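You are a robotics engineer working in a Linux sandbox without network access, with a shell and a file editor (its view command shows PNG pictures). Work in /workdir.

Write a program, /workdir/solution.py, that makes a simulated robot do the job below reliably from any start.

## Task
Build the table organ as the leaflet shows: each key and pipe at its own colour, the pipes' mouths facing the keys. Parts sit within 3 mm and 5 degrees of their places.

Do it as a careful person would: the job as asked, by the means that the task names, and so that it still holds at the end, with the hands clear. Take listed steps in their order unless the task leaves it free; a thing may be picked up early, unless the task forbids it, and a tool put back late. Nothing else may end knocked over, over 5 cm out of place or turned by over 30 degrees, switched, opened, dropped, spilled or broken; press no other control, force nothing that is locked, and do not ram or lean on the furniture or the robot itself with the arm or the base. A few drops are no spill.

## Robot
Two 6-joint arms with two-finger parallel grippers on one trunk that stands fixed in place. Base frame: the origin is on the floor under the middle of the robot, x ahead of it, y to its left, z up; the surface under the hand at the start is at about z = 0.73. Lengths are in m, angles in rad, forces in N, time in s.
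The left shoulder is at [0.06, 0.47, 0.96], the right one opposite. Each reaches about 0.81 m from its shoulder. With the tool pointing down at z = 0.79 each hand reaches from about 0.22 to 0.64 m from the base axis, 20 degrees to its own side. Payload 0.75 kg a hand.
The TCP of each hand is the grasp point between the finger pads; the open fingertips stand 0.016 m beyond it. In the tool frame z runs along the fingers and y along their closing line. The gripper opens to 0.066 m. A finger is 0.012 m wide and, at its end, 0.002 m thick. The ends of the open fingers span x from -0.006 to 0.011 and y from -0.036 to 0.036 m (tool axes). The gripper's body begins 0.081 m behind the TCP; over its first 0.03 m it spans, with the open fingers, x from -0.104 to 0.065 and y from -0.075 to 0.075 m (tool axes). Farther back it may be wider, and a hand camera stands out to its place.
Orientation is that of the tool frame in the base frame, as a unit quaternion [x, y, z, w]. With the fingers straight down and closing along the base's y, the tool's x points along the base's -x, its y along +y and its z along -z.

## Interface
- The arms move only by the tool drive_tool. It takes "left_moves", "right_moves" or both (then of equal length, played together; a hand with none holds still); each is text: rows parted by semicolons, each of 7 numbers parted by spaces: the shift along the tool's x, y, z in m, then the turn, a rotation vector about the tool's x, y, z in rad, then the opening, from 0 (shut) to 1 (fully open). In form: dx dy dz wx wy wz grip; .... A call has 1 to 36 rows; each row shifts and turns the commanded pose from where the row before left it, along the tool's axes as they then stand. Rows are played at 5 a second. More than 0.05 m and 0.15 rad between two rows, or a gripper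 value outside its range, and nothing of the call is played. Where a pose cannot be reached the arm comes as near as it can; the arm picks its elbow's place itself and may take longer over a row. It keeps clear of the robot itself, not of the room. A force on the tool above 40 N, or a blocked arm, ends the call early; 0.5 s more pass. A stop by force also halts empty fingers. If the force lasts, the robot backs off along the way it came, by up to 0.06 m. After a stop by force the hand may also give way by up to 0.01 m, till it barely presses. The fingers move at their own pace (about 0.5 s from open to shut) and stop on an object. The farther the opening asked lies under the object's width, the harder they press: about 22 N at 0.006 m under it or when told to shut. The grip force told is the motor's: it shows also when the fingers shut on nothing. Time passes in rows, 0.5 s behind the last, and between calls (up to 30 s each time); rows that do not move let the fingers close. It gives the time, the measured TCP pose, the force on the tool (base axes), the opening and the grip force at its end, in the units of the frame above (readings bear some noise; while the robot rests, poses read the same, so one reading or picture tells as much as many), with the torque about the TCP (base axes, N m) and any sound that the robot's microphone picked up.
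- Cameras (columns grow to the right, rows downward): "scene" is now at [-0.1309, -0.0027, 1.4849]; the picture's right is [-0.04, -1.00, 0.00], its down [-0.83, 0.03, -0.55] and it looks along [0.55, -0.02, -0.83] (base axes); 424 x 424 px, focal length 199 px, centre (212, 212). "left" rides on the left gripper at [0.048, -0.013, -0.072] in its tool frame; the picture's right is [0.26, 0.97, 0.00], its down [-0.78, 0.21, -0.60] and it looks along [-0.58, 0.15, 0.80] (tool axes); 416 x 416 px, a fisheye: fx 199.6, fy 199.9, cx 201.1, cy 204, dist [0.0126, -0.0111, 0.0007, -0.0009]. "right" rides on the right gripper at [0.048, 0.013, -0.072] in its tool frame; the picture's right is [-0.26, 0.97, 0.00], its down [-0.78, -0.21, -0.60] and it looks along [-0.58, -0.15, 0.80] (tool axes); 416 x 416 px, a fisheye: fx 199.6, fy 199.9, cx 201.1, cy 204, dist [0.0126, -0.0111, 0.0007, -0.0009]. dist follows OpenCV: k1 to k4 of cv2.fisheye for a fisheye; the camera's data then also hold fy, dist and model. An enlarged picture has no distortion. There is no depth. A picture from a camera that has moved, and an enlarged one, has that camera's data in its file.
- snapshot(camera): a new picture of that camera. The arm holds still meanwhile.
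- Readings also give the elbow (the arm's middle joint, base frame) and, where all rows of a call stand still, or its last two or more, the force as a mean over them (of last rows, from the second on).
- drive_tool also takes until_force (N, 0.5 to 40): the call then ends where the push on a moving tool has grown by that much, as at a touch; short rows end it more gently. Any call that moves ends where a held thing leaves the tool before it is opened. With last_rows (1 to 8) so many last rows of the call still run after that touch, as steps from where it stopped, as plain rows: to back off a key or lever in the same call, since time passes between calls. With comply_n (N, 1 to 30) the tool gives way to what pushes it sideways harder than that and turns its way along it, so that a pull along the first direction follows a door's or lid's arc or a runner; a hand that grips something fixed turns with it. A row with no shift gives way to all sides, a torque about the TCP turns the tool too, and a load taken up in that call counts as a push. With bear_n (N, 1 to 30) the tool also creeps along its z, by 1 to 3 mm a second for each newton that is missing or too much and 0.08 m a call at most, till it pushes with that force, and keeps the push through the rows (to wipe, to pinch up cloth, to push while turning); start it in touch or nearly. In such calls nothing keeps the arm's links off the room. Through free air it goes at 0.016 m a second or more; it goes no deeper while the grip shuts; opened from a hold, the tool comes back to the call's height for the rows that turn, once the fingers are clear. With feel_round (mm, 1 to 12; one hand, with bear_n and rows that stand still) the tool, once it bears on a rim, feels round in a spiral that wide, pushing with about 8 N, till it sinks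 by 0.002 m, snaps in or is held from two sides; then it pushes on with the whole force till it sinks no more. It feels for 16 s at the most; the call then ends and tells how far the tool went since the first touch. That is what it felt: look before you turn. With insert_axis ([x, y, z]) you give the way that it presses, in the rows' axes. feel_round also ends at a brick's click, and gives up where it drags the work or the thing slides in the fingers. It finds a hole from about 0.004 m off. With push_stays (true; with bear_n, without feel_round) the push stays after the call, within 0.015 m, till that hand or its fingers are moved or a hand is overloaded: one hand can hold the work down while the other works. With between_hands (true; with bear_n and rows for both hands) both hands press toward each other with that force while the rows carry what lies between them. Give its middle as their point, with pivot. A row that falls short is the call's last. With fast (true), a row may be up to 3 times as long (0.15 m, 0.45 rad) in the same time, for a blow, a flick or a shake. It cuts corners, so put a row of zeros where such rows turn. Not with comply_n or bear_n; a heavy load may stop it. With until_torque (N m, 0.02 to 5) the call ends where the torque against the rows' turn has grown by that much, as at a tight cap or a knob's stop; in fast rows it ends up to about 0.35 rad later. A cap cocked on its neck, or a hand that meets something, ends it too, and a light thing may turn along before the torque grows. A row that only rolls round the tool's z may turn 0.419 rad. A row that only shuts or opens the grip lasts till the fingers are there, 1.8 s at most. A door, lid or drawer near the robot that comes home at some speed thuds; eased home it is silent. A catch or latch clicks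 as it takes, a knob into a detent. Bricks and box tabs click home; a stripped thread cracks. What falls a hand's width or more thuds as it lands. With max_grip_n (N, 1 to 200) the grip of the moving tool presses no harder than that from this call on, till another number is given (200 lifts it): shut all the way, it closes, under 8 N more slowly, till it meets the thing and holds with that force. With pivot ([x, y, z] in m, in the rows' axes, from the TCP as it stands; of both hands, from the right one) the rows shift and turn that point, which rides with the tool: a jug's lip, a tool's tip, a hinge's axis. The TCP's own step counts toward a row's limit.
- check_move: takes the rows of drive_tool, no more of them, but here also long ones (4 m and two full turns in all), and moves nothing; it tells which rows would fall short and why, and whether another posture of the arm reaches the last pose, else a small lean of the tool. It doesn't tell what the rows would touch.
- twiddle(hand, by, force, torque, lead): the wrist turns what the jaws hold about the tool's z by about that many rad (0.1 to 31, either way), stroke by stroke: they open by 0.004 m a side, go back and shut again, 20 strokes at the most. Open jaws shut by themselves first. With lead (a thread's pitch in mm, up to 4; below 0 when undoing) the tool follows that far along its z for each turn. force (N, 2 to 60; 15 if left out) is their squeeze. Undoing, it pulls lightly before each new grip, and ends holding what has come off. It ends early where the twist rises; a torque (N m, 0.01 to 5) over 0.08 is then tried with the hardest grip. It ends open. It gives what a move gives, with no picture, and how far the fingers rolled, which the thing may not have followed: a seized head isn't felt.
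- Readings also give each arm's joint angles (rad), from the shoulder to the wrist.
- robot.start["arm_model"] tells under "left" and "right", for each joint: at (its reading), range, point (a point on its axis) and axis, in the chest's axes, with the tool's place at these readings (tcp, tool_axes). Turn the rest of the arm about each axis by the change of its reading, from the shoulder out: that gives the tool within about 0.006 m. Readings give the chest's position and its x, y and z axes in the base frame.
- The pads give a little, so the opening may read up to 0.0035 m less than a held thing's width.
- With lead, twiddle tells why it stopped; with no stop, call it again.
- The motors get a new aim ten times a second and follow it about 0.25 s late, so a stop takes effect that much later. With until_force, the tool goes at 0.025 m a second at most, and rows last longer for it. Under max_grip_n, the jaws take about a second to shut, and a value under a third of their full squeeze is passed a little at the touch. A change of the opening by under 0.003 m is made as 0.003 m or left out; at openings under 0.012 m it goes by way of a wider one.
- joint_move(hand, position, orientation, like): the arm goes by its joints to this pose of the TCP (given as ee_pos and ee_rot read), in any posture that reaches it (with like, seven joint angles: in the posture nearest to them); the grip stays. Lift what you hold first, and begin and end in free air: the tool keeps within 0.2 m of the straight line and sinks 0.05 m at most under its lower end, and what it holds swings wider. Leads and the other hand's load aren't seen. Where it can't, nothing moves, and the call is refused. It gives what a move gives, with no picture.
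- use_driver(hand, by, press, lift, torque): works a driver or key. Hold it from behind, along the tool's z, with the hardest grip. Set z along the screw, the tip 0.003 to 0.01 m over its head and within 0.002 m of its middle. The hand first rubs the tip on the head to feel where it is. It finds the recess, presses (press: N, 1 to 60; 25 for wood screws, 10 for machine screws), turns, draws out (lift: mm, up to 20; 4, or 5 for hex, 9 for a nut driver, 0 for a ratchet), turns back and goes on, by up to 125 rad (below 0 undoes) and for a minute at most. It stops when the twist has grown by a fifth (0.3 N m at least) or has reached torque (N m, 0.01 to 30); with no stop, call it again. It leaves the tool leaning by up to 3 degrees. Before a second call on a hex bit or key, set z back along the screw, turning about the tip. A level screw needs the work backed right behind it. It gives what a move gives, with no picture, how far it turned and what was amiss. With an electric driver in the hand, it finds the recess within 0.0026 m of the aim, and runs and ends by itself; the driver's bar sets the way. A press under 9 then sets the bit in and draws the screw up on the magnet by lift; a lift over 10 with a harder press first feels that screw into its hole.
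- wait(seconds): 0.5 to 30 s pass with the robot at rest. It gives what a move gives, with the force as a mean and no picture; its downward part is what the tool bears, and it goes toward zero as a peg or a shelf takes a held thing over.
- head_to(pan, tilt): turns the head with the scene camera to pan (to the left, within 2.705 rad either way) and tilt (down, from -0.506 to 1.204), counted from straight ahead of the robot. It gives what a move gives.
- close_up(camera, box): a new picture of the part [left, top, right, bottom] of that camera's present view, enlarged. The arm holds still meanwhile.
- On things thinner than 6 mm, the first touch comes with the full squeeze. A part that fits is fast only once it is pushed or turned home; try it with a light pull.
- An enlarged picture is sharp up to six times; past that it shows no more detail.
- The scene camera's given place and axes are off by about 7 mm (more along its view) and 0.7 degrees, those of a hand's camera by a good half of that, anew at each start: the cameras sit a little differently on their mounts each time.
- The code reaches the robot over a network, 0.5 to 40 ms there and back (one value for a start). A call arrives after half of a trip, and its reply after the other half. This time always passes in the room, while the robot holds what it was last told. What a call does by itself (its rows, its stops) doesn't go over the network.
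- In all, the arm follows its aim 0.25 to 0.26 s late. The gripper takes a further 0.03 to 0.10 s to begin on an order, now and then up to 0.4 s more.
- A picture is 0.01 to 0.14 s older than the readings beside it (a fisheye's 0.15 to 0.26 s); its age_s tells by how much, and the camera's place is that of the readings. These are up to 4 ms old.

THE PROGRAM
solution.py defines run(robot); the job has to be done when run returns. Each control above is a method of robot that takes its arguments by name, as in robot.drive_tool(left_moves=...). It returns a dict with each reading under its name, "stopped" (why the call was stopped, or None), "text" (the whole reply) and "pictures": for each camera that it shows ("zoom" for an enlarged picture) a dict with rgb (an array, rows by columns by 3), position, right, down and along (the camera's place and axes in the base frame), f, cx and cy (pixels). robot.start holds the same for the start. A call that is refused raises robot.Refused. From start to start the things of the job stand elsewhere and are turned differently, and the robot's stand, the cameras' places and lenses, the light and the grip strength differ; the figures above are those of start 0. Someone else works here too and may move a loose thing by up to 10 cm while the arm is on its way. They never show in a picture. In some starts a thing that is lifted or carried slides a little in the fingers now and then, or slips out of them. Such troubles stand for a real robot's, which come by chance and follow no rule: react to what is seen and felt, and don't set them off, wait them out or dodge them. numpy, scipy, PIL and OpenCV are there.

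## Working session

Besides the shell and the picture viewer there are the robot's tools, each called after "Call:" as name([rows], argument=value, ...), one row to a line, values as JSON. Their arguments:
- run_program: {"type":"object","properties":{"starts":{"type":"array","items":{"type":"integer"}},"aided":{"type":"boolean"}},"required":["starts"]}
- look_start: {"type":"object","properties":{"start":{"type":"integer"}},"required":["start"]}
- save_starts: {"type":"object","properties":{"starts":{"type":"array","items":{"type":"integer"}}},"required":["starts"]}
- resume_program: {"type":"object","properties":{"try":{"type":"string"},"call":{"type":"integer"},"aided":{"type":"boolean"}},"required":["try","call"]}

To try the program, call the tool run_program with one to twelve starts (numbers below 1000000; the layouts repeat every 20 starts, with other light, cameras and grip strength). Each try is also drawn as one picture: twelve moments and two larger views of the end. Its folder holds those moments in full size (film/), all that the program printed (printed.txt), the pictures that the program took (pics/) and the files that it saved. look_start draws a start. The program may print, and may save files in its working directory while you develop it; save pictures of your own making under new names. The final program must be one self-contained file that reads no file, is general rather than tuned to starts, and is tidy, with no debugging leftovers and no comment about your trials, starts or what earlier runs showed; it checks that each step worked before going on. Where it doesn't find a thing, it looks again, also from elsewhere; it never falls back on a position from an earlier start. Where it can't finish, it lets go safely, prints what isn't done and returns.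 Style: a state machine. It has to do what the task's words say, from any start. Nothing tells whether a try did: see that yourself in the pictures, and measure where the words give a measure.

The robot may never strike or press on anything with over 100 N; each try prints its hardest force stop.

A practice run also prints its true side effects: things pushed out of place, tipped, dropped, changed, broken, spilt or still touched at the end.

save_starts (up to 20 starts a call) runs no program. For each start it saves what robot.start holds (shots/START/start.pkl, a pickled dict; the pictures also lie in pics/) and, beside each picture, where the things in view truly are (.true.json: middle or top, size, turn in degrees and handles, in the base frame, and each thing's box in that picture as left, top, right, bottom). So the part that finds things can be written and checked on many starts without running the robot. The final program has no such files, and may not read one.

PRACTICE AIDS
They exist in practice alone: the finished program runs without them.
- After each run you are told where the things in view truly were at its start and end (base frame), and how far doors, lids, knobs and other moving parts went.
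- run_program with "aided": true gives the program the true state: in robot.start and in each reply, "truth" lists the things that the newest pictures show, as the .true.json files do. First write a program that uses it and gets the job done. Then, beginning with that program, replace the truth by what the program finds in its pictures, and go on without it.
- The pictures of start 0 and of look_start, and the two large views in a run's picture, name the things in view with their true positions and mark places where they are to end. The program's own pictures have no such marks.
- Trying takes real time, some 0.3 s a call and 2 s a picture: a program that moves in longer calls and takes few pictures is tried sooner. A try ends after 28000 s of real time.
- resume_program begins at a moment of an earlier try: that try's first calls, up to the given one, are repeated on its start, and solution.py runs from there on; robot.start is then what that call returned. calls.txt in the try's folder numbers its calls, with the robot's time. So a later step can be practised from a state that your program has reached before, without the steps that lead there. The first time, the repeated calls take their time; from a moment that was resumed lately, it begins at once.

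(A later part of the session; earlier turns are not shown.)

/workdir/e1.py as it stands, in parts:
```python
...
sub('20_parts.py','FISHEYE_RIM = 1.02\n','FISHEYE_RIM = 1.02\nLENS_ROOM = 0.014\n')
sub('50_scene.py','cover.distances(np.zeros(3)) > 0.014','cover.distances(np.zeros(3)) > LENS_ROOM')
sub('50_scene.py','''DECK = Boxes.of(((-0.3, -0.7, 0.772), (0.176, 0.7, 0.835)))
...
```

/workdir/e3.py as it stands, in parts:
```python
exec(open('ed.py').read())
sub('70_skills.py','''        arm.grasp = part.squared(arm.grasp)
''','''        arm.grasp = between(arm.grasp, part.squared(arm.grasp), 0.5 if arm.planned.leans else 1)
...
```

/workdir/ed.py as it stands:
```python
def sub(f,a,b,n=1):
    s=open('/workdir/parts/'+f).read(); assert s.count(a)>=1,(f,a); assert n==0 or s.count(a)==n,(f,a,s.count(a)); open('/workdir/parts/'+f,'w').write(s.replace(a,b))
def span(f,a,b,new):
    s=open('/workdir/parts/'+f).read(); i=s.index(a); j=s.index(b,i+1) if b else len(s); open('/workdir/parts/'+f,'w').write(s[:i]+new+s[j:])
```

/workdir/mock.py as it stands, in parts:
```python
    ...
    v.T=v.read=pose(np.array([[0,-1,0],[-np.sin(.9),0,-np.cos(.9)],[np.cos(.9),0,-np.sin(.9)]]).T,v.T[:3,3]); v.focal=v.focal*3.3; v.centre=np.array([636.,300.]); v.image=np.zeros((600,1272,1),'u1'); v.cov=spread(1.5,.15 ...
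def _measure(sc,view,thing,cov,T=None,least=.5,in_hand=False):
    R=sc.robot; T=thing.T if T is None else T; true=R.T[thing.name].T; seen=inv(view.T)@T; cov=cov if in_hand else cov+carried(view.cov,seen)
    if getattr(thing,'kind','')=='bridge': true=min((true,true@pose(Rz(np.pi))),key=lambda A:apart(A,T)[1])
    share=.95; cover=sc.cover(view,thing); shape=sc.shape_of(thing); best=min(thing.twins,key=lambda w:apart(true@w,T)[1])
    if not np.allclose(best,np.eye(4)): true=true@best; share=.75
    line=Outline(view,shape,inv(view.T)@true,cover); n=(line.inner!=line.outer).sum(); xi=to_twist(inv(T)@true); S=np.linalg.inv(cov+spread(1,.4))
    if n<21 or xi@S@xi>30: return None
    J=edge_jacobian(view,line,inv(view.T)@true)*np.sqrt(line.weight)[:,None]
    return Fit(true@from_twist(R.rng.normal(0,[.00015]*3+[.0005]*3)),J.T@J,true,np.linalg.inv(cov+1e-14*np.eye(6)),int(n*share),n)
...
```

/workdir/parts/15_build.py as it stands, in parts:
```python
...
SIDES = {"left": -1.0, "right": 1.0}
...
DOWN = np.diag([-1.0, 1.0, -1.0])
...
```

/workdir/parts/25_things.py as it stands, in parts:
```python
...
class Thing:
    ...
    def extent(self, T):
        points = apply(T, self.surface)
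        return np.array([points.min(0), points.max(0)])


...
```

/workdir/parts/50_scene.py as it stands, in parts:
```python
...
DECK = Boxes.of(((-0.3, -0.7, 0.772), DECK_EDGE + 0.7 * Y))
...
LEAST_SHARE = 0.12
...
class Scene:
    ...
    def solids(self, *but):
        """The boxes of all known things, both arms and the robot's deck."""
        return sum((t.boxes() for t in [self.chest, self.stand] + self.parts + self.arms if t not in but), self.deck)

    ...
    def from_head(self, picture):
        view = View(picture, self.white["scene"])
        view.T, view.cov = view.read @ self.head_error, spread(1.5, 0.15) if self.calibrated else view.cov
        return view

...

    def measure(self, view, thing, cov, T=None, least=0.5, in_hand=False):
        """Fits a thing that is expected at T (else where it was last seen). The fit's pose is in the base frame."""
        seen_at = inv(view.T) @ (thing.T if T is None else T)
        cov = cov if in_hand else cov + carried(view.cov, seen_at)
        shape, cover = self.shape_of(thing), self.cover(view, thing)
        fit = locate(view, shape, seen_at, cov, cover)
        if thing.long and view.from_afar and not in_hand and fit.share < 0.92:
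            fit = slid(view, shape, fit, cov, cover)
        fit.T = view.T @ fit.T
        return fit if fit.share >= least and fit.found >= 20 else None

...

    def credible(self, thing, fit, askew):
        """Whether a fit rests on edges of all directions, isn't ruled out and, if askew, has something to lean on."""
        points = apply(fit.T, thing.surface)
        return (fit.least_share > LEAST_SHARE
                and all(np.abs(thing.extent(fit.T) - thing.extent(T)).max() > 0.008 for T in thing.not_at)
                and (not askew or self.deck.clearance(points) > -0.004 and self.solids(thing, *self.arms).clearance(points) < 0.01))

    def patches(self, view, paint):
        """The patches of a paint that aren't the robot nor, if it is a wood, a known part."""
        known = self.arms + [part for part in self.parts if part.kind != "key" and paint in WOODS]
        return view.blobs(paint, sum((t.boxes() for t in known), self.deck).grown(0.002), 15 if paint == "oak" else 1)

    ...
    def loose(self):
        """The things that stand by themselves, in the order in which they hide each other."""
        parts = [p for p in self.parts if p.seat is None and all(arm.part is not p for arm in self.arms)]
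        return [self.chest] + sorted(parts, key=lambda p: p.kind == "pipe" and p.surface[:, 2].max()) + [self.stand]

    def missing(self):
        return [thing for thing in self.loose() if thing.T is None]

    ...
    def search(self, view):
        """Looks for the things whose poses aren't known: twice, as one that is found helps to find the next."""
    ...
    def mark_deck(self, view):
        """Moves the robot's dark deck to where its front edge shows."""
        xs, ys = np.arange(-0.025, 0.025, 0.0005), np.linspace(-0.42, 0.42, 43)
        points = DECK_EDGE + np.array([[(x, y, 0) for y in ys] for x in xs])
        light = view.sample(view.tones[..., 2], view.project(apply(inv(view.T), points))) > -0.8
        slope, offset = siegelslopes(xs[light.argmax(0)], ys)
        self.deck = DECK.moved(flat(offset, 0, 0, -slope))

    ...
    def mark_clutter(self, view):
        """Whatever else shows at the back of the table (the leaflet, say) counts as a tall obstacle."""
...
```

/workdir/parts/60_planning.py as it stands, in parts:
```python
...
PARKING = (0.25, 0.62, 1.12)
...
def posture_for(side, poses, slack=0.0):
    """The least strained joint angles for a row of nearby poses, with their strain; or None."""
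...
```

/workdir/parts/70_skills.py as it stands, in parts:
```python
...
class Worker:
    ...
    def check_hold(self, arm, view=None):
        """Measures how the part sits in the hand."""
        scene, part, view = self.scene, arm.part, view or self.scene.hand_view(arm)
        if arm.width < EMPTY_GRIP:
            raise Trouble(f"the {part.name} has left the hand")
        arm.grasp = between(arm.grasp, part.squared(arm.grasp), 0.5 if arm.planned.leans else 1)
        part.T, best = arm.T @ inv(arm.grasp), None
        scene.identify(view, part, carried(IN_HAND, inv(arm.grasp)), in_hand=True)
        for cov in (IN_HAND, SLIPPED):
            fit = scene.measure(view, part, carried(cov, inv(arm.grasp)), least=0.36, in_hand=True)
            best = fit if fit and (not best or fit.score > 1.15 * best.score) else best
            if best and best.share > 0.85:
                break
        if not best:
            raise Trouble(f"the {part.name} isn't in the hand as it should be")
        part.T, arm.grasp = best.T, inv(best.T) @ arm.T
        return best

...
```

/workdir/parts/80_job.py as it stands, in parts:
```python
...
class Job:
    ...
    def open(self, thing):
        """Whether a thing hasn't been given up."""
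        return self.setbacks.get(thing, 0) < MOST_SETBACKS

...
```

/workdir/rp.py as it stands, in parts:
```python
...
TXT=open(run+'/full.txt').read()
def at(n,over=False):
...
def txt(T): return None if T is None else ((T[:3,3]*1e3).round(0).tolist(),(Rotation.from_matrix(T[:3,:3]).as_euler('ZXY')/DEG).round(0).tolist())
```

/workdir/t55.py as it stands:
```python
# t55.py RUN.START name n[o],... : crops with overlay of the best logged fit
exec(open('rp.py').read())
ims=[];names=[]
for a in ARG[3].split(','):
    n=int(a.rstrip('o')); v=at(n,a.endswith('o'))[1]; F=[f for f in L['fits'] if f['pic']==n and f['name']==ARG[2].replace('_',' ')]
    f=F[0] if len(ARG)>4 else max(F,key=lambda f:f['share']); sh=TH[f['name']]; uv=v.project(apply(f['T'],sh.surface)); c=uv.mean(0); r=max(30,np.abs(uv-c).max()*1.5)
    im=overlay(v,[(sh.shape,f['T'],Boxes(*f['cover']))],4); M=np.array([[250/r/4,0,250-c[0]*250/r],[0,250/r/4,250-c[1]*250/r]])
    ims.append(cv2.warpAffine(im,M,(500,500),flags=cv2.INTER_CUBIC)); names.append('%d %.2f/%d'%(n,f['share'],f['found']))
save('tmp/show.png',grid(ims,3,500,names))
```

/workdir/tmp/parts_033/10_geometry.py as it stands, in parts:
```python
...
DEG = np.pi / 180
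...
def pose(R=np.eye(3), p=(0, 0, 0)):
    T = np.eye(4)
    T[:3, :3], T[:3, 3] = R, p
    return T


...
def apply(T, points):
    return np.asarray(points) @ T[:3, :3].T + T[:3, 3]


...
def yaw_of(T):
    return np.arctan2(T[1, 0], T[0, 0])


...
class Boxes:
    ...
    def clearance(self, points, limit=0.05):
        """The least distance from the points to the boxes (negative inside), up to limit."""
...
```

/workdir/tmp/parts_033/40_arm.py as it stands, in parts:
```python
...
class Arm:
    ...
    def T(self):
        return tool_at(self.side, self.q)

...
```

View /workdir/tmp/show.png

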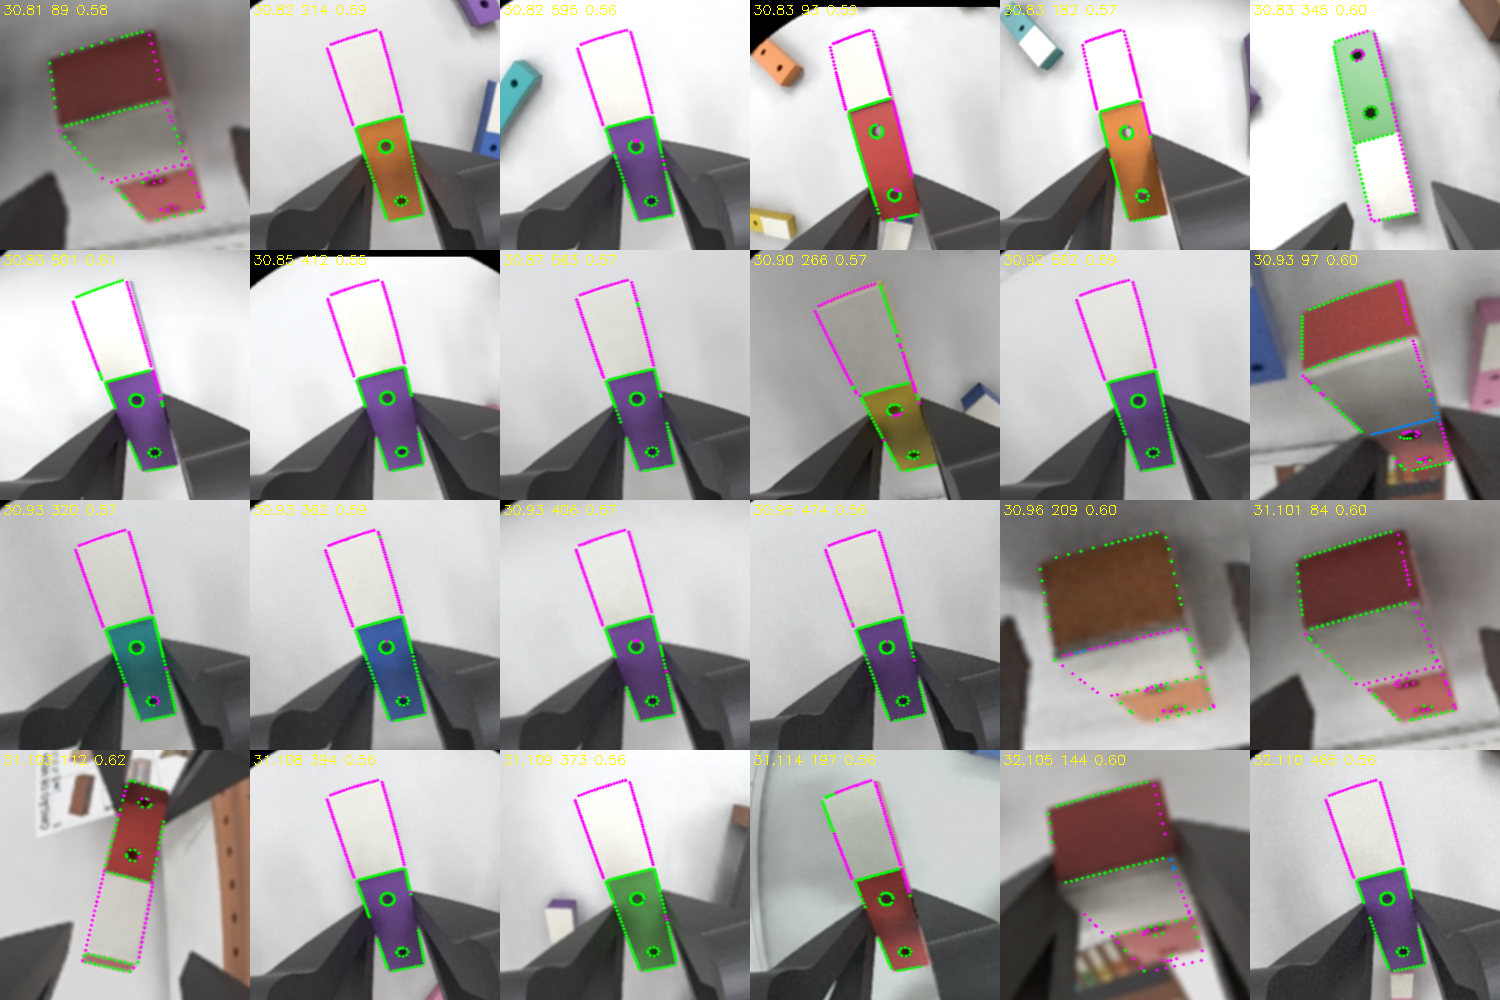

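```bash
cd /workdir && cat > e5.py <<'E'
exec(open('ed.py').read())
span('50_scene.py','    def credible(','    def patches(','''    def credible(self, thing, fit, askew):
        """Whether a fit rests on edges of all directions, isn't ruled out and, if askew, has something to lean on.

        A pose that shows clearly is ruled out only by a second failure there.
        """
        points = apply(fit.T, thing.surface)
        failures = sum(np.abs(thing.extent(fit.T) - thing.extent(T)).max() < 0.008 for T in thing.not_at)
        return (fit.least_share > LEAST_SHARE and failures <= (fit.share > 0.75)
                and (not askew or self.deck.clearance(points) > -0.004 and self.solids(thing, *self.arms).clearance(points) < 0.01))

''')
E
python e5.py; grep -n -B9 -A7 "blue key isn't in" runs/033_start160/full.txt | cut -c1-150 | head -40;  grep -n -B6 -A6 "can't reach there" runs/033_start174/full.txt | cut -c1-190
```

```text
57-   318 [-0.7 -0.1 16.7] [-0.6 -0.1 16.6] rot [-0.2 -0.1 -0.2] 0.80 0.82 1.00 0.00 
58-   322 [ 0.7 -0.4 -0.6] [ 0.6 -0.4 -0.9] rot [-0.5  0.1  0.3] 1.00 0.88 0.99 0.00 
59-   onchest 326 teal key [ 0.6  0.  -0.   0.   0.   0.6] 0.89/91 0.91/95 
60-[329 307s] blue key: right tip[ 0. 32.  8.] z[ 0.  -0.7 -0.7] x[ 0.   0.7 -0.7] q[-0.1  0.6  2.2  1.5  0.7 -2.6] gap16 cost0.50
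61-  closed [343] w18.9 off [ 0.7  0.2  1.1 -0.3 -0.1 -0.2]
62-  next [346] right tip[-0. 31.  7.] z[ 0.  -0.7 -0.7] x[-0.   0.7 -0.7] q[ 1.   1.1  0.7 -0.8  1.   1.4] gap9 cost1.93
63-   354 [ 0.9  0.6 35.5] [ 0.9  0.6 35.2] rot [-0.7  0.1 -0.1] 0.72 0.72 0.93 0.00 
64-   359 [-0.6  1.1 19.3] [-0.6  1.1 19.8] rot [ 0.9  0.  -0. ] 1.00 0.88 0.86 0.00 
65-   364 [ 0.5  0.5 16.4] [ 0.3  0.5 16.3] rot [-0.3 -0.   0.4] 0.72 0.72 0.86 0.00 
66:Setback: the blue key isn't in the hand as it should be.
67-  next [369] right tip[ 0. 31.  7.] z[ 0.  -0.7 -0.7] x[ 0.   0.7 -0.7] q[ 1.   1.1  0.7 -0.8  1.   1.4] gap9 cost3.24
68-   373 [ 0.8 -1.  39.6] [ 1.  -1.  39.5] rot [-0.3 -0.4 -0.4] 0.76 0.72 0.97 0.00 
69-   377 [ 0.2 -0.6 21.7] [ 0.2 -0.6 21.6] rot [-0.3  0.   0.1] 0.74 0.74 0.88 0.00 
70-   382 [ 0.3  0.7 16.3] [ 0.4  0.7 16.7] rot [ 0.8 -0.3 -0.2] 0.75 0.73 0.87 0.00 
71:Setback: the blue key isn't in the hand as it should be.
72-  next [387] right tip[ 0. 31.  7.] z[ 0.  -0.7 -0.7] x[ 0.   0.7 -0.7] q[ 0.6  0.7  1.1  0.8  1.4 -1.3] gap14 cost0.12 | left tip[  0. -14.   7.] 
73-  closed [409] w19.2 off [0.7 1.2 0.5 1.7 0.2 0.2]
74-  next [417] left tip[ -0. -13.   7.] z[-0.   0.4 -0.9] x[0.  0.9 0.4] q[ 1.1  0.4  2.3 -2.5  1.3 -1.9] gap14 cost0.15 | right tip[ 0. 32.  8.] z[ 
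75-  REFUSED 419 joint_move it found no way there; nothing moved
76-  closed [448] w18.9 off [ 0.3 -0.5 -0.3 -0.2  0.2 -0.1]
77-  next [457] right tip[ 0. 32.  8.] z[ 0.  -0.7 -0.7] x[ 0.  -0.7  0.7] q[ 1.   1.1  0.7 -0.8  1.  -1.7] gap9 cost1.10
78-  REFUSED 459 joint_move it found no way there; nothing moved
247-   onchest 1431 purple pipe [ 0.   0.   0.3  0.2 -0.6 -0.3] 0.97/56 0.98/57 
248-   onchest 1431 pink pipe [ 0.   0.1  0.4  0.3 -0.4 -0.4] 0.94/76 0.95/76 
249-Setback: the orange pipe doesn't sit right.
250-survey [1434] missing [] chest [476.56  26.48] 163.0
251-[1437 1421s] orange pipe: left tip[  0.   0. 177.] z[-0.8  0.  -0.6] x[-0.6  0.   0.8] q[ 0.9  0.9  0.8 -0.6  0.8 -2.3] gap16 cost8.50
252-  closed [1453] w24.1 off [-1.4 -0.7  0.5 -1.3  0.3 -0.8]
253:Setback: the left arm can't reach there.
254-  next [1455] left tip[  0.  -0. 176.] z[-0.8  0.  -0.6] x[-0.6 -0.   0.8] q[ 0.7  0.   2.  -2.4 -0.6  0.5] gap14 cost0.68 | right tip[  0.   0. 136.] z[ 0.  -1.  -0.2] x[ 0.  -0.2  1. ]
255-  REFUSED 1456 joint_move it found no way there; nothing moved
256-  REFUSED 1459 joint_move it found no way there; nothing moved
257-  closed [1482] w24.1 off [ 0.2  0.7 -0.3 -0.3 -0.1  0.1]
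258-  next [1489] right tip[  0.   0. 136.] z[ 0.  -1.  -0.2] x[-0.  -0.2  1. ] q[ 1.2  0.5  1.3 -0.3  0.6  1.5] gap14 cost0.23 | left tip[ 7.  0. 75.] z[1. 0. 0.] x[ 0.  0. -1.] q[ 0.6  0.1
259-  REFUSED 1491 joint_move it found no way there; nothing moved
```

```bash
cd /workdir && python t55.py 33.160 blue_key 364,368,386; sed -n 78,90p runs/033_start160/full.txt | cut -c1-150; grep -h -B3 "can't be taken" runs/03[1-3]*/full.txt | grep -E "^\[|Setback" | cut -c1-140 | head -40
```

```text
  REFUSED 459 joint_move it found no way there; nothing moved
  REFUSED 460 joint_move it found no way there; nothing moved
  REFUSED 462 joint_move it found no way there; nothing moved
   468 [ 1.1 -1.5 34.2] [ 1.1 -1.5 34.2] rot [ 0.  -0.2  0. ] 0.71 0.73 0.99 0.00 
   473 [ 0.2  0.1 20.5] [ 0.   0.1 20.5] rot [-0.1  0.   0.2] 0.73 0.74 1.00 0.00 
   478 [-0.1  0.1 16. ] [-0.2  0.1 16. ] rot [0.1 0.  0.2] 0.74 0.75 1.00 0.00 
   482 [ 0.3  0.4 -0.3] [ 0.3  0.4 -0.2] rot [ 0.1 -0.2  0.1] 1.00 0.91 0.99 0.00 
   onchest 486 blue key [-0.2  0.6 -0.3  0.1 -0.   0.2] 0.98/91 0.98/91 
[489 458s] purple key: right tip[  0. -14.   7.] z[ 0.   0.4 -0.9] x[-0.  -0.9 -0.4] q[ 0.8  0.4  2.5 -1.6  0.3  2.3] gap16 cost0.94
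  closed [502] w19.1 off [ 0.3  0.4 -0.5  0.2  0.1  0.2]
  next [505] right tip[ -0. -15.   7.] z[ 0.   0.4 -0.9] x[-0.  -0.9 -0.4] q[ 0.8  0.3  1.8  0.8  0.5 -1.4] gap14 cost0.39 | left tip[ 0. 32.  8.] z[ 
  closed [526] w18.9 off [ 0.9  0.3  0.  -0.5  0.1 -0.5]
  next [534] left tip[-0. 31.  9.] z[-0.  -0.7 -0.7] x[-0.  -0.7  0.7] q[ 0.9  0.8  1.4 -1.   0.7 -1.6] gap9 cost0.64
[452 417s] pink key: right tip[  0. -14.   6.] z[ 0.   0.2 -1. ] x[-0.   1.   0.2] q[ 0.5  0.6  1.8 -0.2  0.6 -2.5] gap16 cost0.07
Setback: the pink key can't be taken to its place as it is held.
[79 90s] red key: right tip[  0. -14.   6.] z[ 0.   0.2 -1. ] x[-0.  -1.  -0.2] q[ 0.4  0.7  1.6 -0.1  0.6  0.4] gap16 cost0.07
Setback: the red key can't be taken to its place as it is held.
[190 201s] orange key: right tip[ 0. 10.  5.] z[ 0.  0. -1.] x[-0. -1. -0.] q[0.2 0.6 1.8 0.  0.7 0.3] gap16 cost0.05
Setback: the orange key can't be taken to its place as it is held.
[75 87s] red key: right tip[  0. -14.   6.] z[ 0.   0.2 -1. ] x[-0.  -1.  -0.2] q[ 0.3  0.7  1.7  0.   0.6 -0. ] gap16 cost0.07
Setback: the red key can't be taken to its place as it is held.
[587 660s] pink key: right tip[  0. -32.   7.] z[ 0.  -0.4 -0.9] x[ 0.   0.9 -0.4] q[ 0.4  0.9  1.2 -0.3  0.6  0.6] gap11 cost0.26
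Setback: the pink key can't be taken to its place as it is held.
[140 172s] red key: right tip[  0. -14.   5.] z[ 0.  0. -1.] x[-0. -1. -0.] q[0.5 0.9 1.1 0.  1.1 0.4] gap16 cost0.06
Setback: the red key can't be taken to its place as it is held.
Setback: the red key can't be taken to its place as it is held.
[144 196s] red key: right tip[  0. -14.   5.] z[ 0.  0. -1.] x[-0. -1. -0.] q[0.3 0.6 1.8 0.  0.7 0.4] gap16 cost0.06
Setback: the red key can't be taken to its place as it is held.
[78 90s] red key: right tip[  0. -14.   6.] z[ 0.   0.2 -1. ] x[-0.  -1.  -0.2] q[ 0.3  0.8  1.3  0.1  0.8 -0.2] gap16 cost0.07
Setback: the red key can't be taken to its place as it is held.
[80 100s] red key: right tip[ 0. 10.  5.] z[ 0.  0. -1.] x[-0. -1. -0.] q[0.5 0.8 1.4 0.  0.9 0.2] gap16 cost0.05
Setback: the red key can't be taken to its place as it is held.
[74 85s] red key: right tip[ 0. 10.  5.] z[ 0.  0. -1.] x[-0. -1. -0.] q[0.4 0.8 1.4 0.  0.9 0.4] gap16 cost0.05
Setback: the red key can't be taken to its place as it is held.
[83 100s] red key: right tip[  0. -14.   5.] z[ 0.  0. -1.] x[-0. -1. -0.] q[0.4 0.7 1.6 0.  0.8 0.3] gap16 cost0.06
Setback: the red key can't be taken to its place as it is held.
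Setback: the pink key can't be taken to its place as it is held.
Setback: the pink key can't be taken to its place as it is held.
[494 551s] pink key: right tip[ 0. 10.  6.] z[ 0.  -0.2 -1. ] x[ 0.   1.  -0.2] q[ 0.4  0.9  1.2 -0.1  0.8  0.4] gap16 cost0.06
Setback: the pink key can't be taken to its place as it is held.
[143 182s] red key: right tip[  0. -14.   5.] z[ 0.  0. -1.] x[-0. -1. -0.] q[0.5 0.9 1.1 0.  1.1 0.4] gap16 cost0.06
Setback: the red key can't be taken to its place as it is held.
[142 203s] red key: right tip[  0. -14.   5.] z[ 0.  0. -1.] x[-0. -1. -0.] q[0.3 0.6 1.8 0.  0.7 0.4] gap16 cost0.06
Setback: the red key can't be taken to its place as it is held.
[563 529s] pink key: right tip[  0. -14.   6.] z[ 0.   0.2 -1. ] x[-0.   1.   0.2] q[ 0.5  0.6  1.8 -0.2  0.5 -2.5] gap16 cost0.07
Setback: the pink key can't be taken to its place as it is held.
[80 84s] red key: right tip[  0. -14.   6.] z[ 0.   0.2 -1. ] x[-0.  -1.  -0.2] q[ 0.3  0.6  1.7  0.   0.6 -0. ] gap16 cost0.07
Setback: the red key can't be taken to its place as it is held.
[522 571s] pink key: right tip[ 0. 10.  6.] z[ 0.  -0.2 -1. ] x[ 0.   1.  -0.2] q[ 0.4  0.9  1.2 -0.1  0.8  0.4] gap16 cost0.06
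Setback: the pink key can't be taken to its place as it is held.
[179 223s] red key: right tip[  0. -14.   5.] z[ 0.  0. -1.] x[-0. -1. -0.] q[0.5 0.9 1.1 0.  1.1 0.4] gap16 cost0.06
Setback: the red key can't be taken to its place as it is held.
[144 191s] red key: right tip[  0. -14.   5.] z[ 0.  0. -1.] x[-0. -1. -0.] q[0.3 0.6 1.8 0.  0.7 0.4] gap16 cost0.06
```

View /workdir/tmp/show.png

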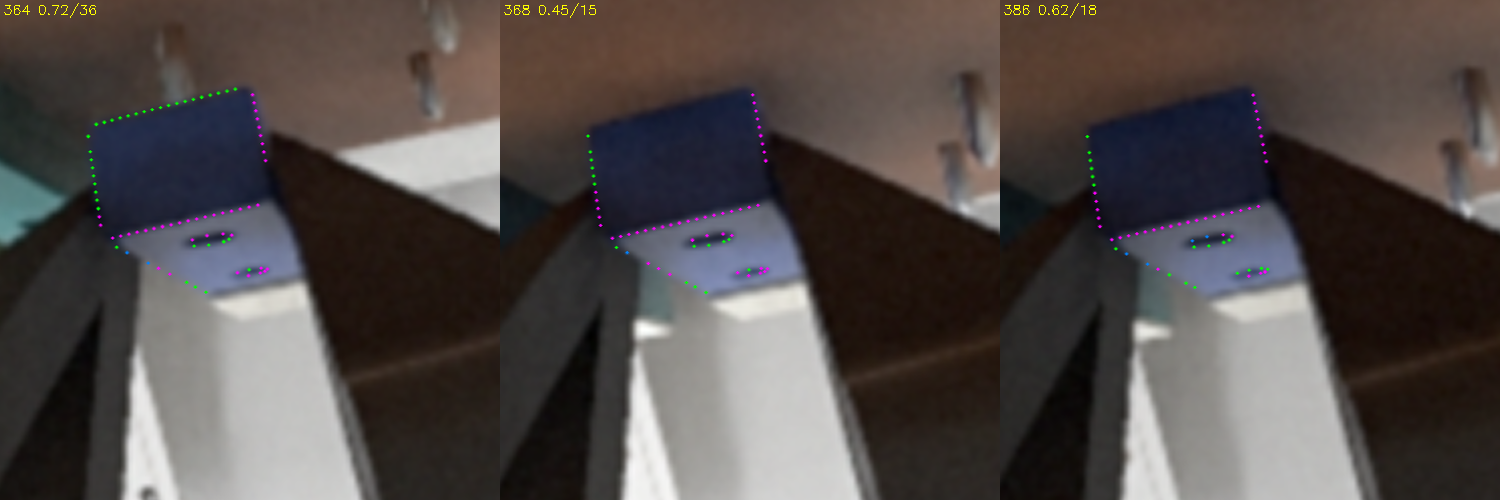

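```bash
cd /workdir && cat > e6.py <<'E'
exec(open('ed.py').read())
sub('50_scene.py','T=None, least=0.5, in_hand=False):','T=None, least=0.5, in_hand=False, fewest=20):')
sub('50_scene.py','fit.found >= 20 else','fit.found >= fewest else')
sub('70_skills.py','least=0.36, in_hand=True)','least=0.36, in_hand=True, fewest=12)')
E
python e6.py; sed -i 's/def _measure(sc,view,thing,cov,T=None,least=.5,in_hand=False):/def _measure(sc,view,thing,cov,T=None,least=.5,in_hand=False,fewest=20):/' mock.py
cat > t58.py <<'E'
# search regression on the first two surveys
exec(open('rp.py').read())
ns=[int(n) for n in re.findall(r'survey \[(\d+)\]',TXT)][:2]; o=[]
for n in ns:
    w,v=at(n,True); sc=w.scene
    if n==ns[0]: sc.calibrated=False; sc.head_error=np.eye(4); v=sc.from_head(v.picture)
    for a in sc.arms: a.read=posture_for(a.side,[pose(DOWN,np.array(PARKING)*(1,-SIDES[a.side],1))])[1][0]-a.offset
    old={t.name:t.T for t in sc.loose()}
    for t in sc.loose(): t.T=None
    t0=time.time(); sc.mark_deck(v); sc.search(v); t1=time.time(); sc.mark_clutter(v); bad=[]
    for t in sc.loose():
        if t.T is not None and old[t.name] is not None and np.abs(t.extent(t.T)-t.extent(old[t.name])).max()>.008: bad.append((t.name,txt(t.T),txt(old[t.name])))
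    was=re.search(r'survey \[%d\] missing (\[.*?\])'%n,TXT)[1]; now=[t.name for t in sc.missing()]
    o.append('%s %s deck %.1f %.1f clutter %d %.0f+%.1fs'%('' if str(now)==was else 'was %s now %s'%(was,now),bad or '',(sc.deck.T[0,0,3]-DECK.T[0,0,3])*1e3,yaw_of(sc.deck.T[0])/DEG,len(sc.clutter.T),t1-t0,time.time()-t1))
print(ARG[1],' |'.join(o))
E
for d in runs/03[0-3]_*; do echo ${d:6:2}.${d#*start}; done | OMP_NUM_THREADS=1 xargs -P2 -n1 python t58.py 2>&1 | cut -c1-260
```

```text
30.81   deck -1.5 0.0 clutter 51 5+0.2s |  deck -4.2 0.3 clutter 54 5+0.3s
30.82  [('red key', ([523.0, -262.0, 730.0], [-80.0, 0.0, 0.0]), ([530.0, -265.0, 721.0], [-80.0, -0.0, -0.0])), ('yellow key', ([505.0, -475.0, 730.0], [-178.0, 0.0, 0.0]), ([511.0, -480.0, 722.0], [-178.0, -1.0, 0.0])), ('pink pipe', ([475.0, 326.0, 736.0], 
30.83  [('purple key', ([302.0, -288.0, 730.0], [-74.0, 0.0, 0.0]), ([306.0, -291.0, 722.0], [-74.0, -0.0, -0.0])), ('key rail', ([283.0, -5.0, 730.0], [91.0, 0.0, 0.0]), ([203.0, 499.0, 731.0], [-91.0, -0.0, 0.0]))] deck 4.9 -0.7 clutter 48 7+0.2s |  deck -3.
30.85  [('chest', ([493.0, -46.0, 796.0], [-90.0, 0.0, 0.0]), ([486.0, -46.0, 805.0], [-90.0, 0.0, -0.0])), ('key rail', ([262.0, -40.0, 730.0], [84.0, 0.0, 0.0]), ([258.0, -39.0, 738.0], [84.0, -1.0, 0.0])), ('pipe rack', ([350.0, -51.0, 730.0], [-97.0, 0.0, 
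30.87  [('purple pipe', ([512.0, 387.0, 736.0], [-120.0, 0.0, 0.0]), ([498.0, 378.0, 754.0], [-118.0, 2.0, 1.0]))] deck 4.0 0.3 clutter 48 4+0.2s |  deck -0.1 0.1 clutter 48 4+0.2s
30.88  [('yellow pipe', ([452.0, 213.0, 736.0], [-83.0, 0.0, 0.0]), ([444.0, 210.0, 745.0], [-83.0, -0.0, -0.0]))] deck 4.5 0.0 clutter 51 4+0.2s |was ['key rail'] now [] [('key rail', ([230.0, 103.0, 730.0], [-87.0, 0.0, 0.0]), ([220.0, 97.0, 743.0], [-86.0, 
30.90  [('chest', ([543.0, -132.0, 796.0], [-92.0, 0.0, 0.0]), ([549.0, -134.0, 790.0], [-92.0, -1.0, 1.0])), ('teal key', ([457.0, -486.0, 730.0], [50.0, 0.0, 0.0]), ([463.0, -491.0, 722.0], [50.0, 0.0, -0.0])), ('pink key', ([552.0, -402.0, 730.0], [-90.0, 0
30.92  [('pipe rack', ([365.0, -0.0, 730.0], [-90.0, 0.0, 0.0]), ([370.0, -0.0, 722.0], [-90.0, -0.0, 0.0])), ('blue pipe', ([532.0, 229.0, 736.0], [-60.0, 0.0, 0.0]), ([540.0, 232.0, 728.0], [-62.0, -0.0, 0.0])), ('green pipe', ([569.0, 359.0, 736.0], [-54.0,
30.95   deck -4.8 -0.3 clutter 48 5+0.2s |  deck 1.8 0.1 clutter 48 5+0.2s
30.93  [('chest', ([460.0, -47.0, 796.0], [-90.0, 0.0, 0.0]), ([456.0, -48.0, 801.0], [-90.0, -0.0, 1.0])), ('purple pipe', ([487.0, 369.0, 722.0], [-81.0, -2.0, -0.0]), ([456.0, 350.0, 762.0], [-83.0, 1.0, 1.0]))] deck -1.0 -0.6 clutter 54 7+0.2s |  deck -0.7
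30.96   deck 2.8 -0.6 clutter 54 6+0.2s |  deck 7.4 0.1 clutter 51 6+0.2s
30.97  [('chest', ([447.0, -110.0, 796.0], [-88.0, 0.0, 0.0]), ([441.0, -108.0, 804.0], [-88.0, 0.0, -1.0])), ('pipe rack', ([303.0, -133.0, 730.0], [-89.0, 0.0, 0.0]), ([299.0, -132.0, 737.0], [-89.0, 0.0, -1.0]))] deck 3.5 0.0 clutter 54 5+0.2s |  deck 4.2 -
31.100   deck 11.0 0.7 clutter 45 3+0.2s |  deck -0.2 0.2 clutter 48 3+0.2s
31.101 was ['key rail'] now [] [('pink pipe', ([480.0, 301.0, 736.0], [-56.0, 0.0, 0.0]), ([487.0, 304.0, 729.0], [-56.0, -2.0, 0.0]))] deck 17.7 0.1 clutter 51 6+0.2s |  deck -4.1 0.1 clutter 54 7+0.2s
31.102  [('orange key', ([449.0, -417.0, 730.0], [-96.0, 0.0, 0.0]), ([456.0, -422.0, 721.0], [-96.0, -0.0, -0.0])), ('key rail', ([245.0, 8.0, 730.0], [89.0, 0.0, 0.0]), ([249.0, 8.0, 721.0], [89.0, -0.0, 0.0])), ('teal pipe', ([443.0, 354.0, 736.0], [-78.0, 
31.103   deck 4.9 0.2 clutter 48 5+0.2s |  deck -1.9 0.3 clutter 51 6+0.2s
31.107  [('chest', ([498.0, -12.0, 796.0], [-90.0, 0.0, 0.0]), ([504.0, -12.0, 790.0], [-90.0, -0.0, 1.0]))] deck -3.5 0.0 clutter 48 6+0.2s |  deck 0.3 0.2 clutter 48 5+0.2s
31.108   deck -0.6 0.2 clutter 51 4+0.2s |  deck 9.4 -0.1 clutter 54 3+0.2s
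31.109  [('teal pipe', ([468.0, 263.0, 736.0], [-88.0, 0.0, 0.0]), ([543.0, 337.0, 758.0], [-102.0, 1.0, 1.0]))] deck 1.5 0.2 clutter 42 5+0.2s |  deck 1.3 -0.1 clutter 39 6+0.2s
31.111   deck 3.6 0.1 clutter 48 3+0.2s |  deck 2.5 0.0 clutter 45 4+0.2s
31.112   deck 9.5 0.0 clutter 42 6+0.2s |  deck 2.3 -0.6 clutter 42 7+0.2s
31.113  [('purple pipe', ([464.0, 355.0, 736.0], [-81.0, 0.0, 0.0]), ([448.0, 344.0, 758.0], [-82.0, 2.0, -0.0])), ('blue pipe', ([544.0, 200.0, 736.0], [-50.0, 0.0, 0.0]), ([522.0, 191.0, 761.0], [-68.0, 2.0, -1.0]))] deck -1.6 0.6 clutter 57 8+0.2s |  deck -
31.114  [('chest', ([560.0, -5.0, 796.0], [156.0, 0.0, 0.0]), ([551.0, -4.0, 805.0], [156.0, 0.0, 1.0])), ('pipe rack', ([303.0, -85.0, 730.0], [-92.0, 0.0, 0.0]), ([299.0, -85.0, 737.0], [-92.0, 1.0, -0.0]))] deck 2.3 0.1 clutter 51 5+0.2s |  deck -1.9 0.2 cl
31.118  [('purple pipe', ([434.0, 310.0, 748.0], [-81.0, 0.0, 0.0]), ([425.0, 304.0, 761.0], [-83.0, 1.0, 1.0]))] deck 4.0 0.4 clutter 51 6+0.2s |  deck 6.1 0.4 clutter 54 5+0.2s
32.104   deck 6.5 -0.1 clutter 48 4+0.2s |  deck 2.5 -0.5 clutter 48 4+0.2s
32.105  [('teal key', ([264.0, -384.0, 730.0], [-8.0, 0.0, 0.0]), ([268.0, -389.0, 721.0], [-8.0, 0.0, -0.0])), ('pink key', ([448.0, -277.0, 730.0], [78.0, 0.0, 0.0]), ([454.0, -280.0, 722.0], [78.0, 0.0, -0.0])), ('pipe rack', ([336.0, -67.0, 730.0], [-98.0,
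32.106  [('chest', ([495.0, 33.0, 796.0], [-92.0, 0.0, 0.0]), ([490.0, 32.0, 802.0], [-92.0, 0.0, 1.0])), ('pipe stand', ([381.0, 360.0, 730.0], [64.0, 0.0, 0.0]), ([375.0, 356.0, 738.0], [64.0, -0.0, -1.0]))] deck 14.0 0.0 clutter 51 5+0.2s |  deck -0.5 0.0 c
32.110   deck -6.9 -0.6 clutter 42 4+0.2s |  deck 4.6 0.2 clutter 45 6+0.2s
32.115  [('orange key', ([346.0, -344.0, 730.0], [-64.0, 0.0, 0.0]), ([351.0, -348.0, 722.0], [-64.0, -0.0, -0.0])), ('purple key', ([382.0, -280.0, 730.0], [-84.0, 0.0, 0.0]), ([388.0, -283.0, 721.0], [-84.0, -0.0, -0.0]))] deck 5.0 0.0 clutter 45 6+0.2s |  d
32.116  [('orange key', ([387.0, -395.0, 730.0], [-172.0, 0.0, 0.0]), ([392.0, -399.0, 722.0], [-172.0, -0.0, 0.0])), ('blue key', ([496.0, -363.0, 730.0], [-106.0, 0.0, 0.0]), ([502.0, -367.0, 722.0], [-106.0, -0.0, -0.0])), ('blue pipe', ([406.0, 261.0, 758.
32.120   deck 19.3 0.8 clutter 51 4+0.2s |  deck 1.9 0.2 clutter 51 5+0.2s
32.129  [('chest', ([651.0, -68.0, 796.0], [9.0, 0.0, 0.0]), ([642.0, -68.0, 803.0], [9.0, -0.0, -1.0])), ('teal pipe', ([495.0, 244.0, 736.0], [-88.0, 0.0, 0.0]), ([478.0, 237.0, 758.0], [-86.0, 2.0, 0.0]))] deck -25.0 0.0 clutter 42 6+0.2s |  deck 2.7 -0.2 c
32.131   deck 13.5 0.0 clutter 42 4+0.2s |  deck 0.5 0.0 clutter 48 5+0.2s
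32.138 was ['key rail'] now [] [('chest', ([511.0, -13.0, 796.0], [-176.0, 0.0, 0.0]), ([519.0, -14.0, 787.0], [-176.0, -0.0, -0.0])), ('orange key', ([233.0, -384.0, 730.0], [-117.0, 0.0, 0.0]), ([237.0, -389.0, 721.0], [-116.0, -0.0, -0.0])), ('yellow key', 
32.134   deck -0.6 -0.2 clutter 54 5+0.2s |  deck -0.6 0.1 clutter 54 5+0.2s
32.158  [('pink key', ([448.0, -246.0, 730.0], [-126.0, 0.0, 0.0]), ([442.0, -243.0, 739.0], [-126.0, 1.0, 0.0])), ('key rail', ([207.0, 70.0, 741.0], [90.0, -0.0, -0.0]), ([213.0, 78.0, 729.0], [90.0, 0.0, 0.0])), ('green pipe', ([540.0, 275.0, 736.0], [-46.0
33.160  [('green pipe', ([458.0, 329.0, 736.0], [-69.0, 0.0, 0.0]), ([376.0, 322.0, 736.0], [-85.0, 0.0, 1.0]))] deck 11.4 0.1 clutter 48 5+0.2s |  deck 0.0 0.0 clutter 48 4+0.2s
33.163  [('blue pipe', ([392.0, 259.0, 736.0], [-70.0, 0.0, 0.0]), ([378.0, 252.0, 758.0], [-70.0, 2.0, -0.0]))] deck -14.1 0.2 clutter 54 7+0.2s |  deck -2.8 0.2 clutter 48 6+0.2s
33.167  [('pipe stand', ([516.0, 299.0, 730.0], [80.0, 0.0, 0.0]), ([522.0, 303.0, 722.0], [80.0, -0.0, 0.0]))] deck -4.9 0.8 clutter 51 5+0.2s |  deck -0.5 0.0 clutter 48 5+0.2s
33.171   deck 4.5 0.0 clutter 45 4+0.2s |was ['purple pipe', 'teal pipe', 'orange pipe'] now [] [('purple pipe', ([457.0, 493.0, 736.0], [-132.0, 0.0, 0.0]), ([454.0, 500.0, 747.0], [-131.0, -0.0, -0.0])), ('teal pipe', ([434.0, 440.0, 736.0], [-121.0, 0.0, 0.
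33.169  [('green key', ([351.0, -401.0, 730.0], [-73.0, 0.0, 0.0]), ([357.0, -406.0, 721.0], [-73.0, -0.0, -0.0])), ('purple key', ([426.0, -457.0, 730.0], [-93.0, 0.0, 0.0]), ([433.0, -462.0, 721.0], [-93.0, -0.0, -0.0])), ('purple pipe', ([447.0, 293.0, 736.
33.174 was ['key rail'] now [] [('yellow key', ([494.0, -471.0, 730.0], [96.0, 0.0, 0.0]), ([487.0, -466.0, 739.0], [96.0, -0.0, 0.0])), ('pink key', ([403.0, -229.0, 730.0], [-29.0, 0.0, 0.0]), ([397.0, -226.0, 739.0], [-29.0, 0.0, -1.0])), ('pink pipe', ([34
33.177  [('key rail', ([252.0, -89.0, 730.0], [91.0, 0.0, 0.0]), ([210.0, 541.0, 728.0], [-90.0, -0.0, -0.0])), ('pipe rack', ([313.0, -120.0, 730.0], [-89.0, 0.0, 0.0]), ([308.0, -118.0, 739.0], [-89.0, 1.0, 0.0]))] deck 13.6 -0.3 clutter 51 4+0.2s |  deck 4.
33.178  [('purple key', ([395.0, -335.0, 730.0], [96.0, 0.0, 0.0]), ([401.0, -339.0, 721.0], [96.0, 0.0, 0.0])), ('purple pipe', ([440.0, 288.0, 736.0], [-83.0, 0.0, 0.0]), ([428.0, 281.0, 754.0], [-84.0, 2.0, 0.0]))] deck 5.6 -0.1 clutter 51 4+0.3s |  deck 6.
33.179   deck 5.5 -0.1 clutter 54 4+0.2s |  deck 4.3 -0.3 clutter 48 6+0.2s
33.180  [('orange key', ([376.0, -350.0, 730.0], [-80.0, 0.0, 0.0]), ([381.0, -354.0, 722.0], [-80.0, -0.0, -0.0])), ('purple key', ([337.0, -297.0, 730.0], [-88.0, 0.0, 0.0]), ([342.0, -301.0, 722.0], [-88.0, -0.0, -0.0])), ('green pipe', ([450.0, 314.0, 736.
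33.189   deck 5.6 0.4 clutter 39 5+0.2s |  deck 3.1 -0.3 clutter 39 5+0.2s
33.198 was ['key rail'] now [] [('purple pipe', ([415.0, 292.0, 736.0], [-82.0, 0.0, 0.0]), ([399.0, 282.0, 760.0], [-84.0, 1.0, 0.0]))] deck -15.7 0.6 clutter 54 6+0.2s |  deck 6.2 0.3 clutter 54 6+0.2s
```

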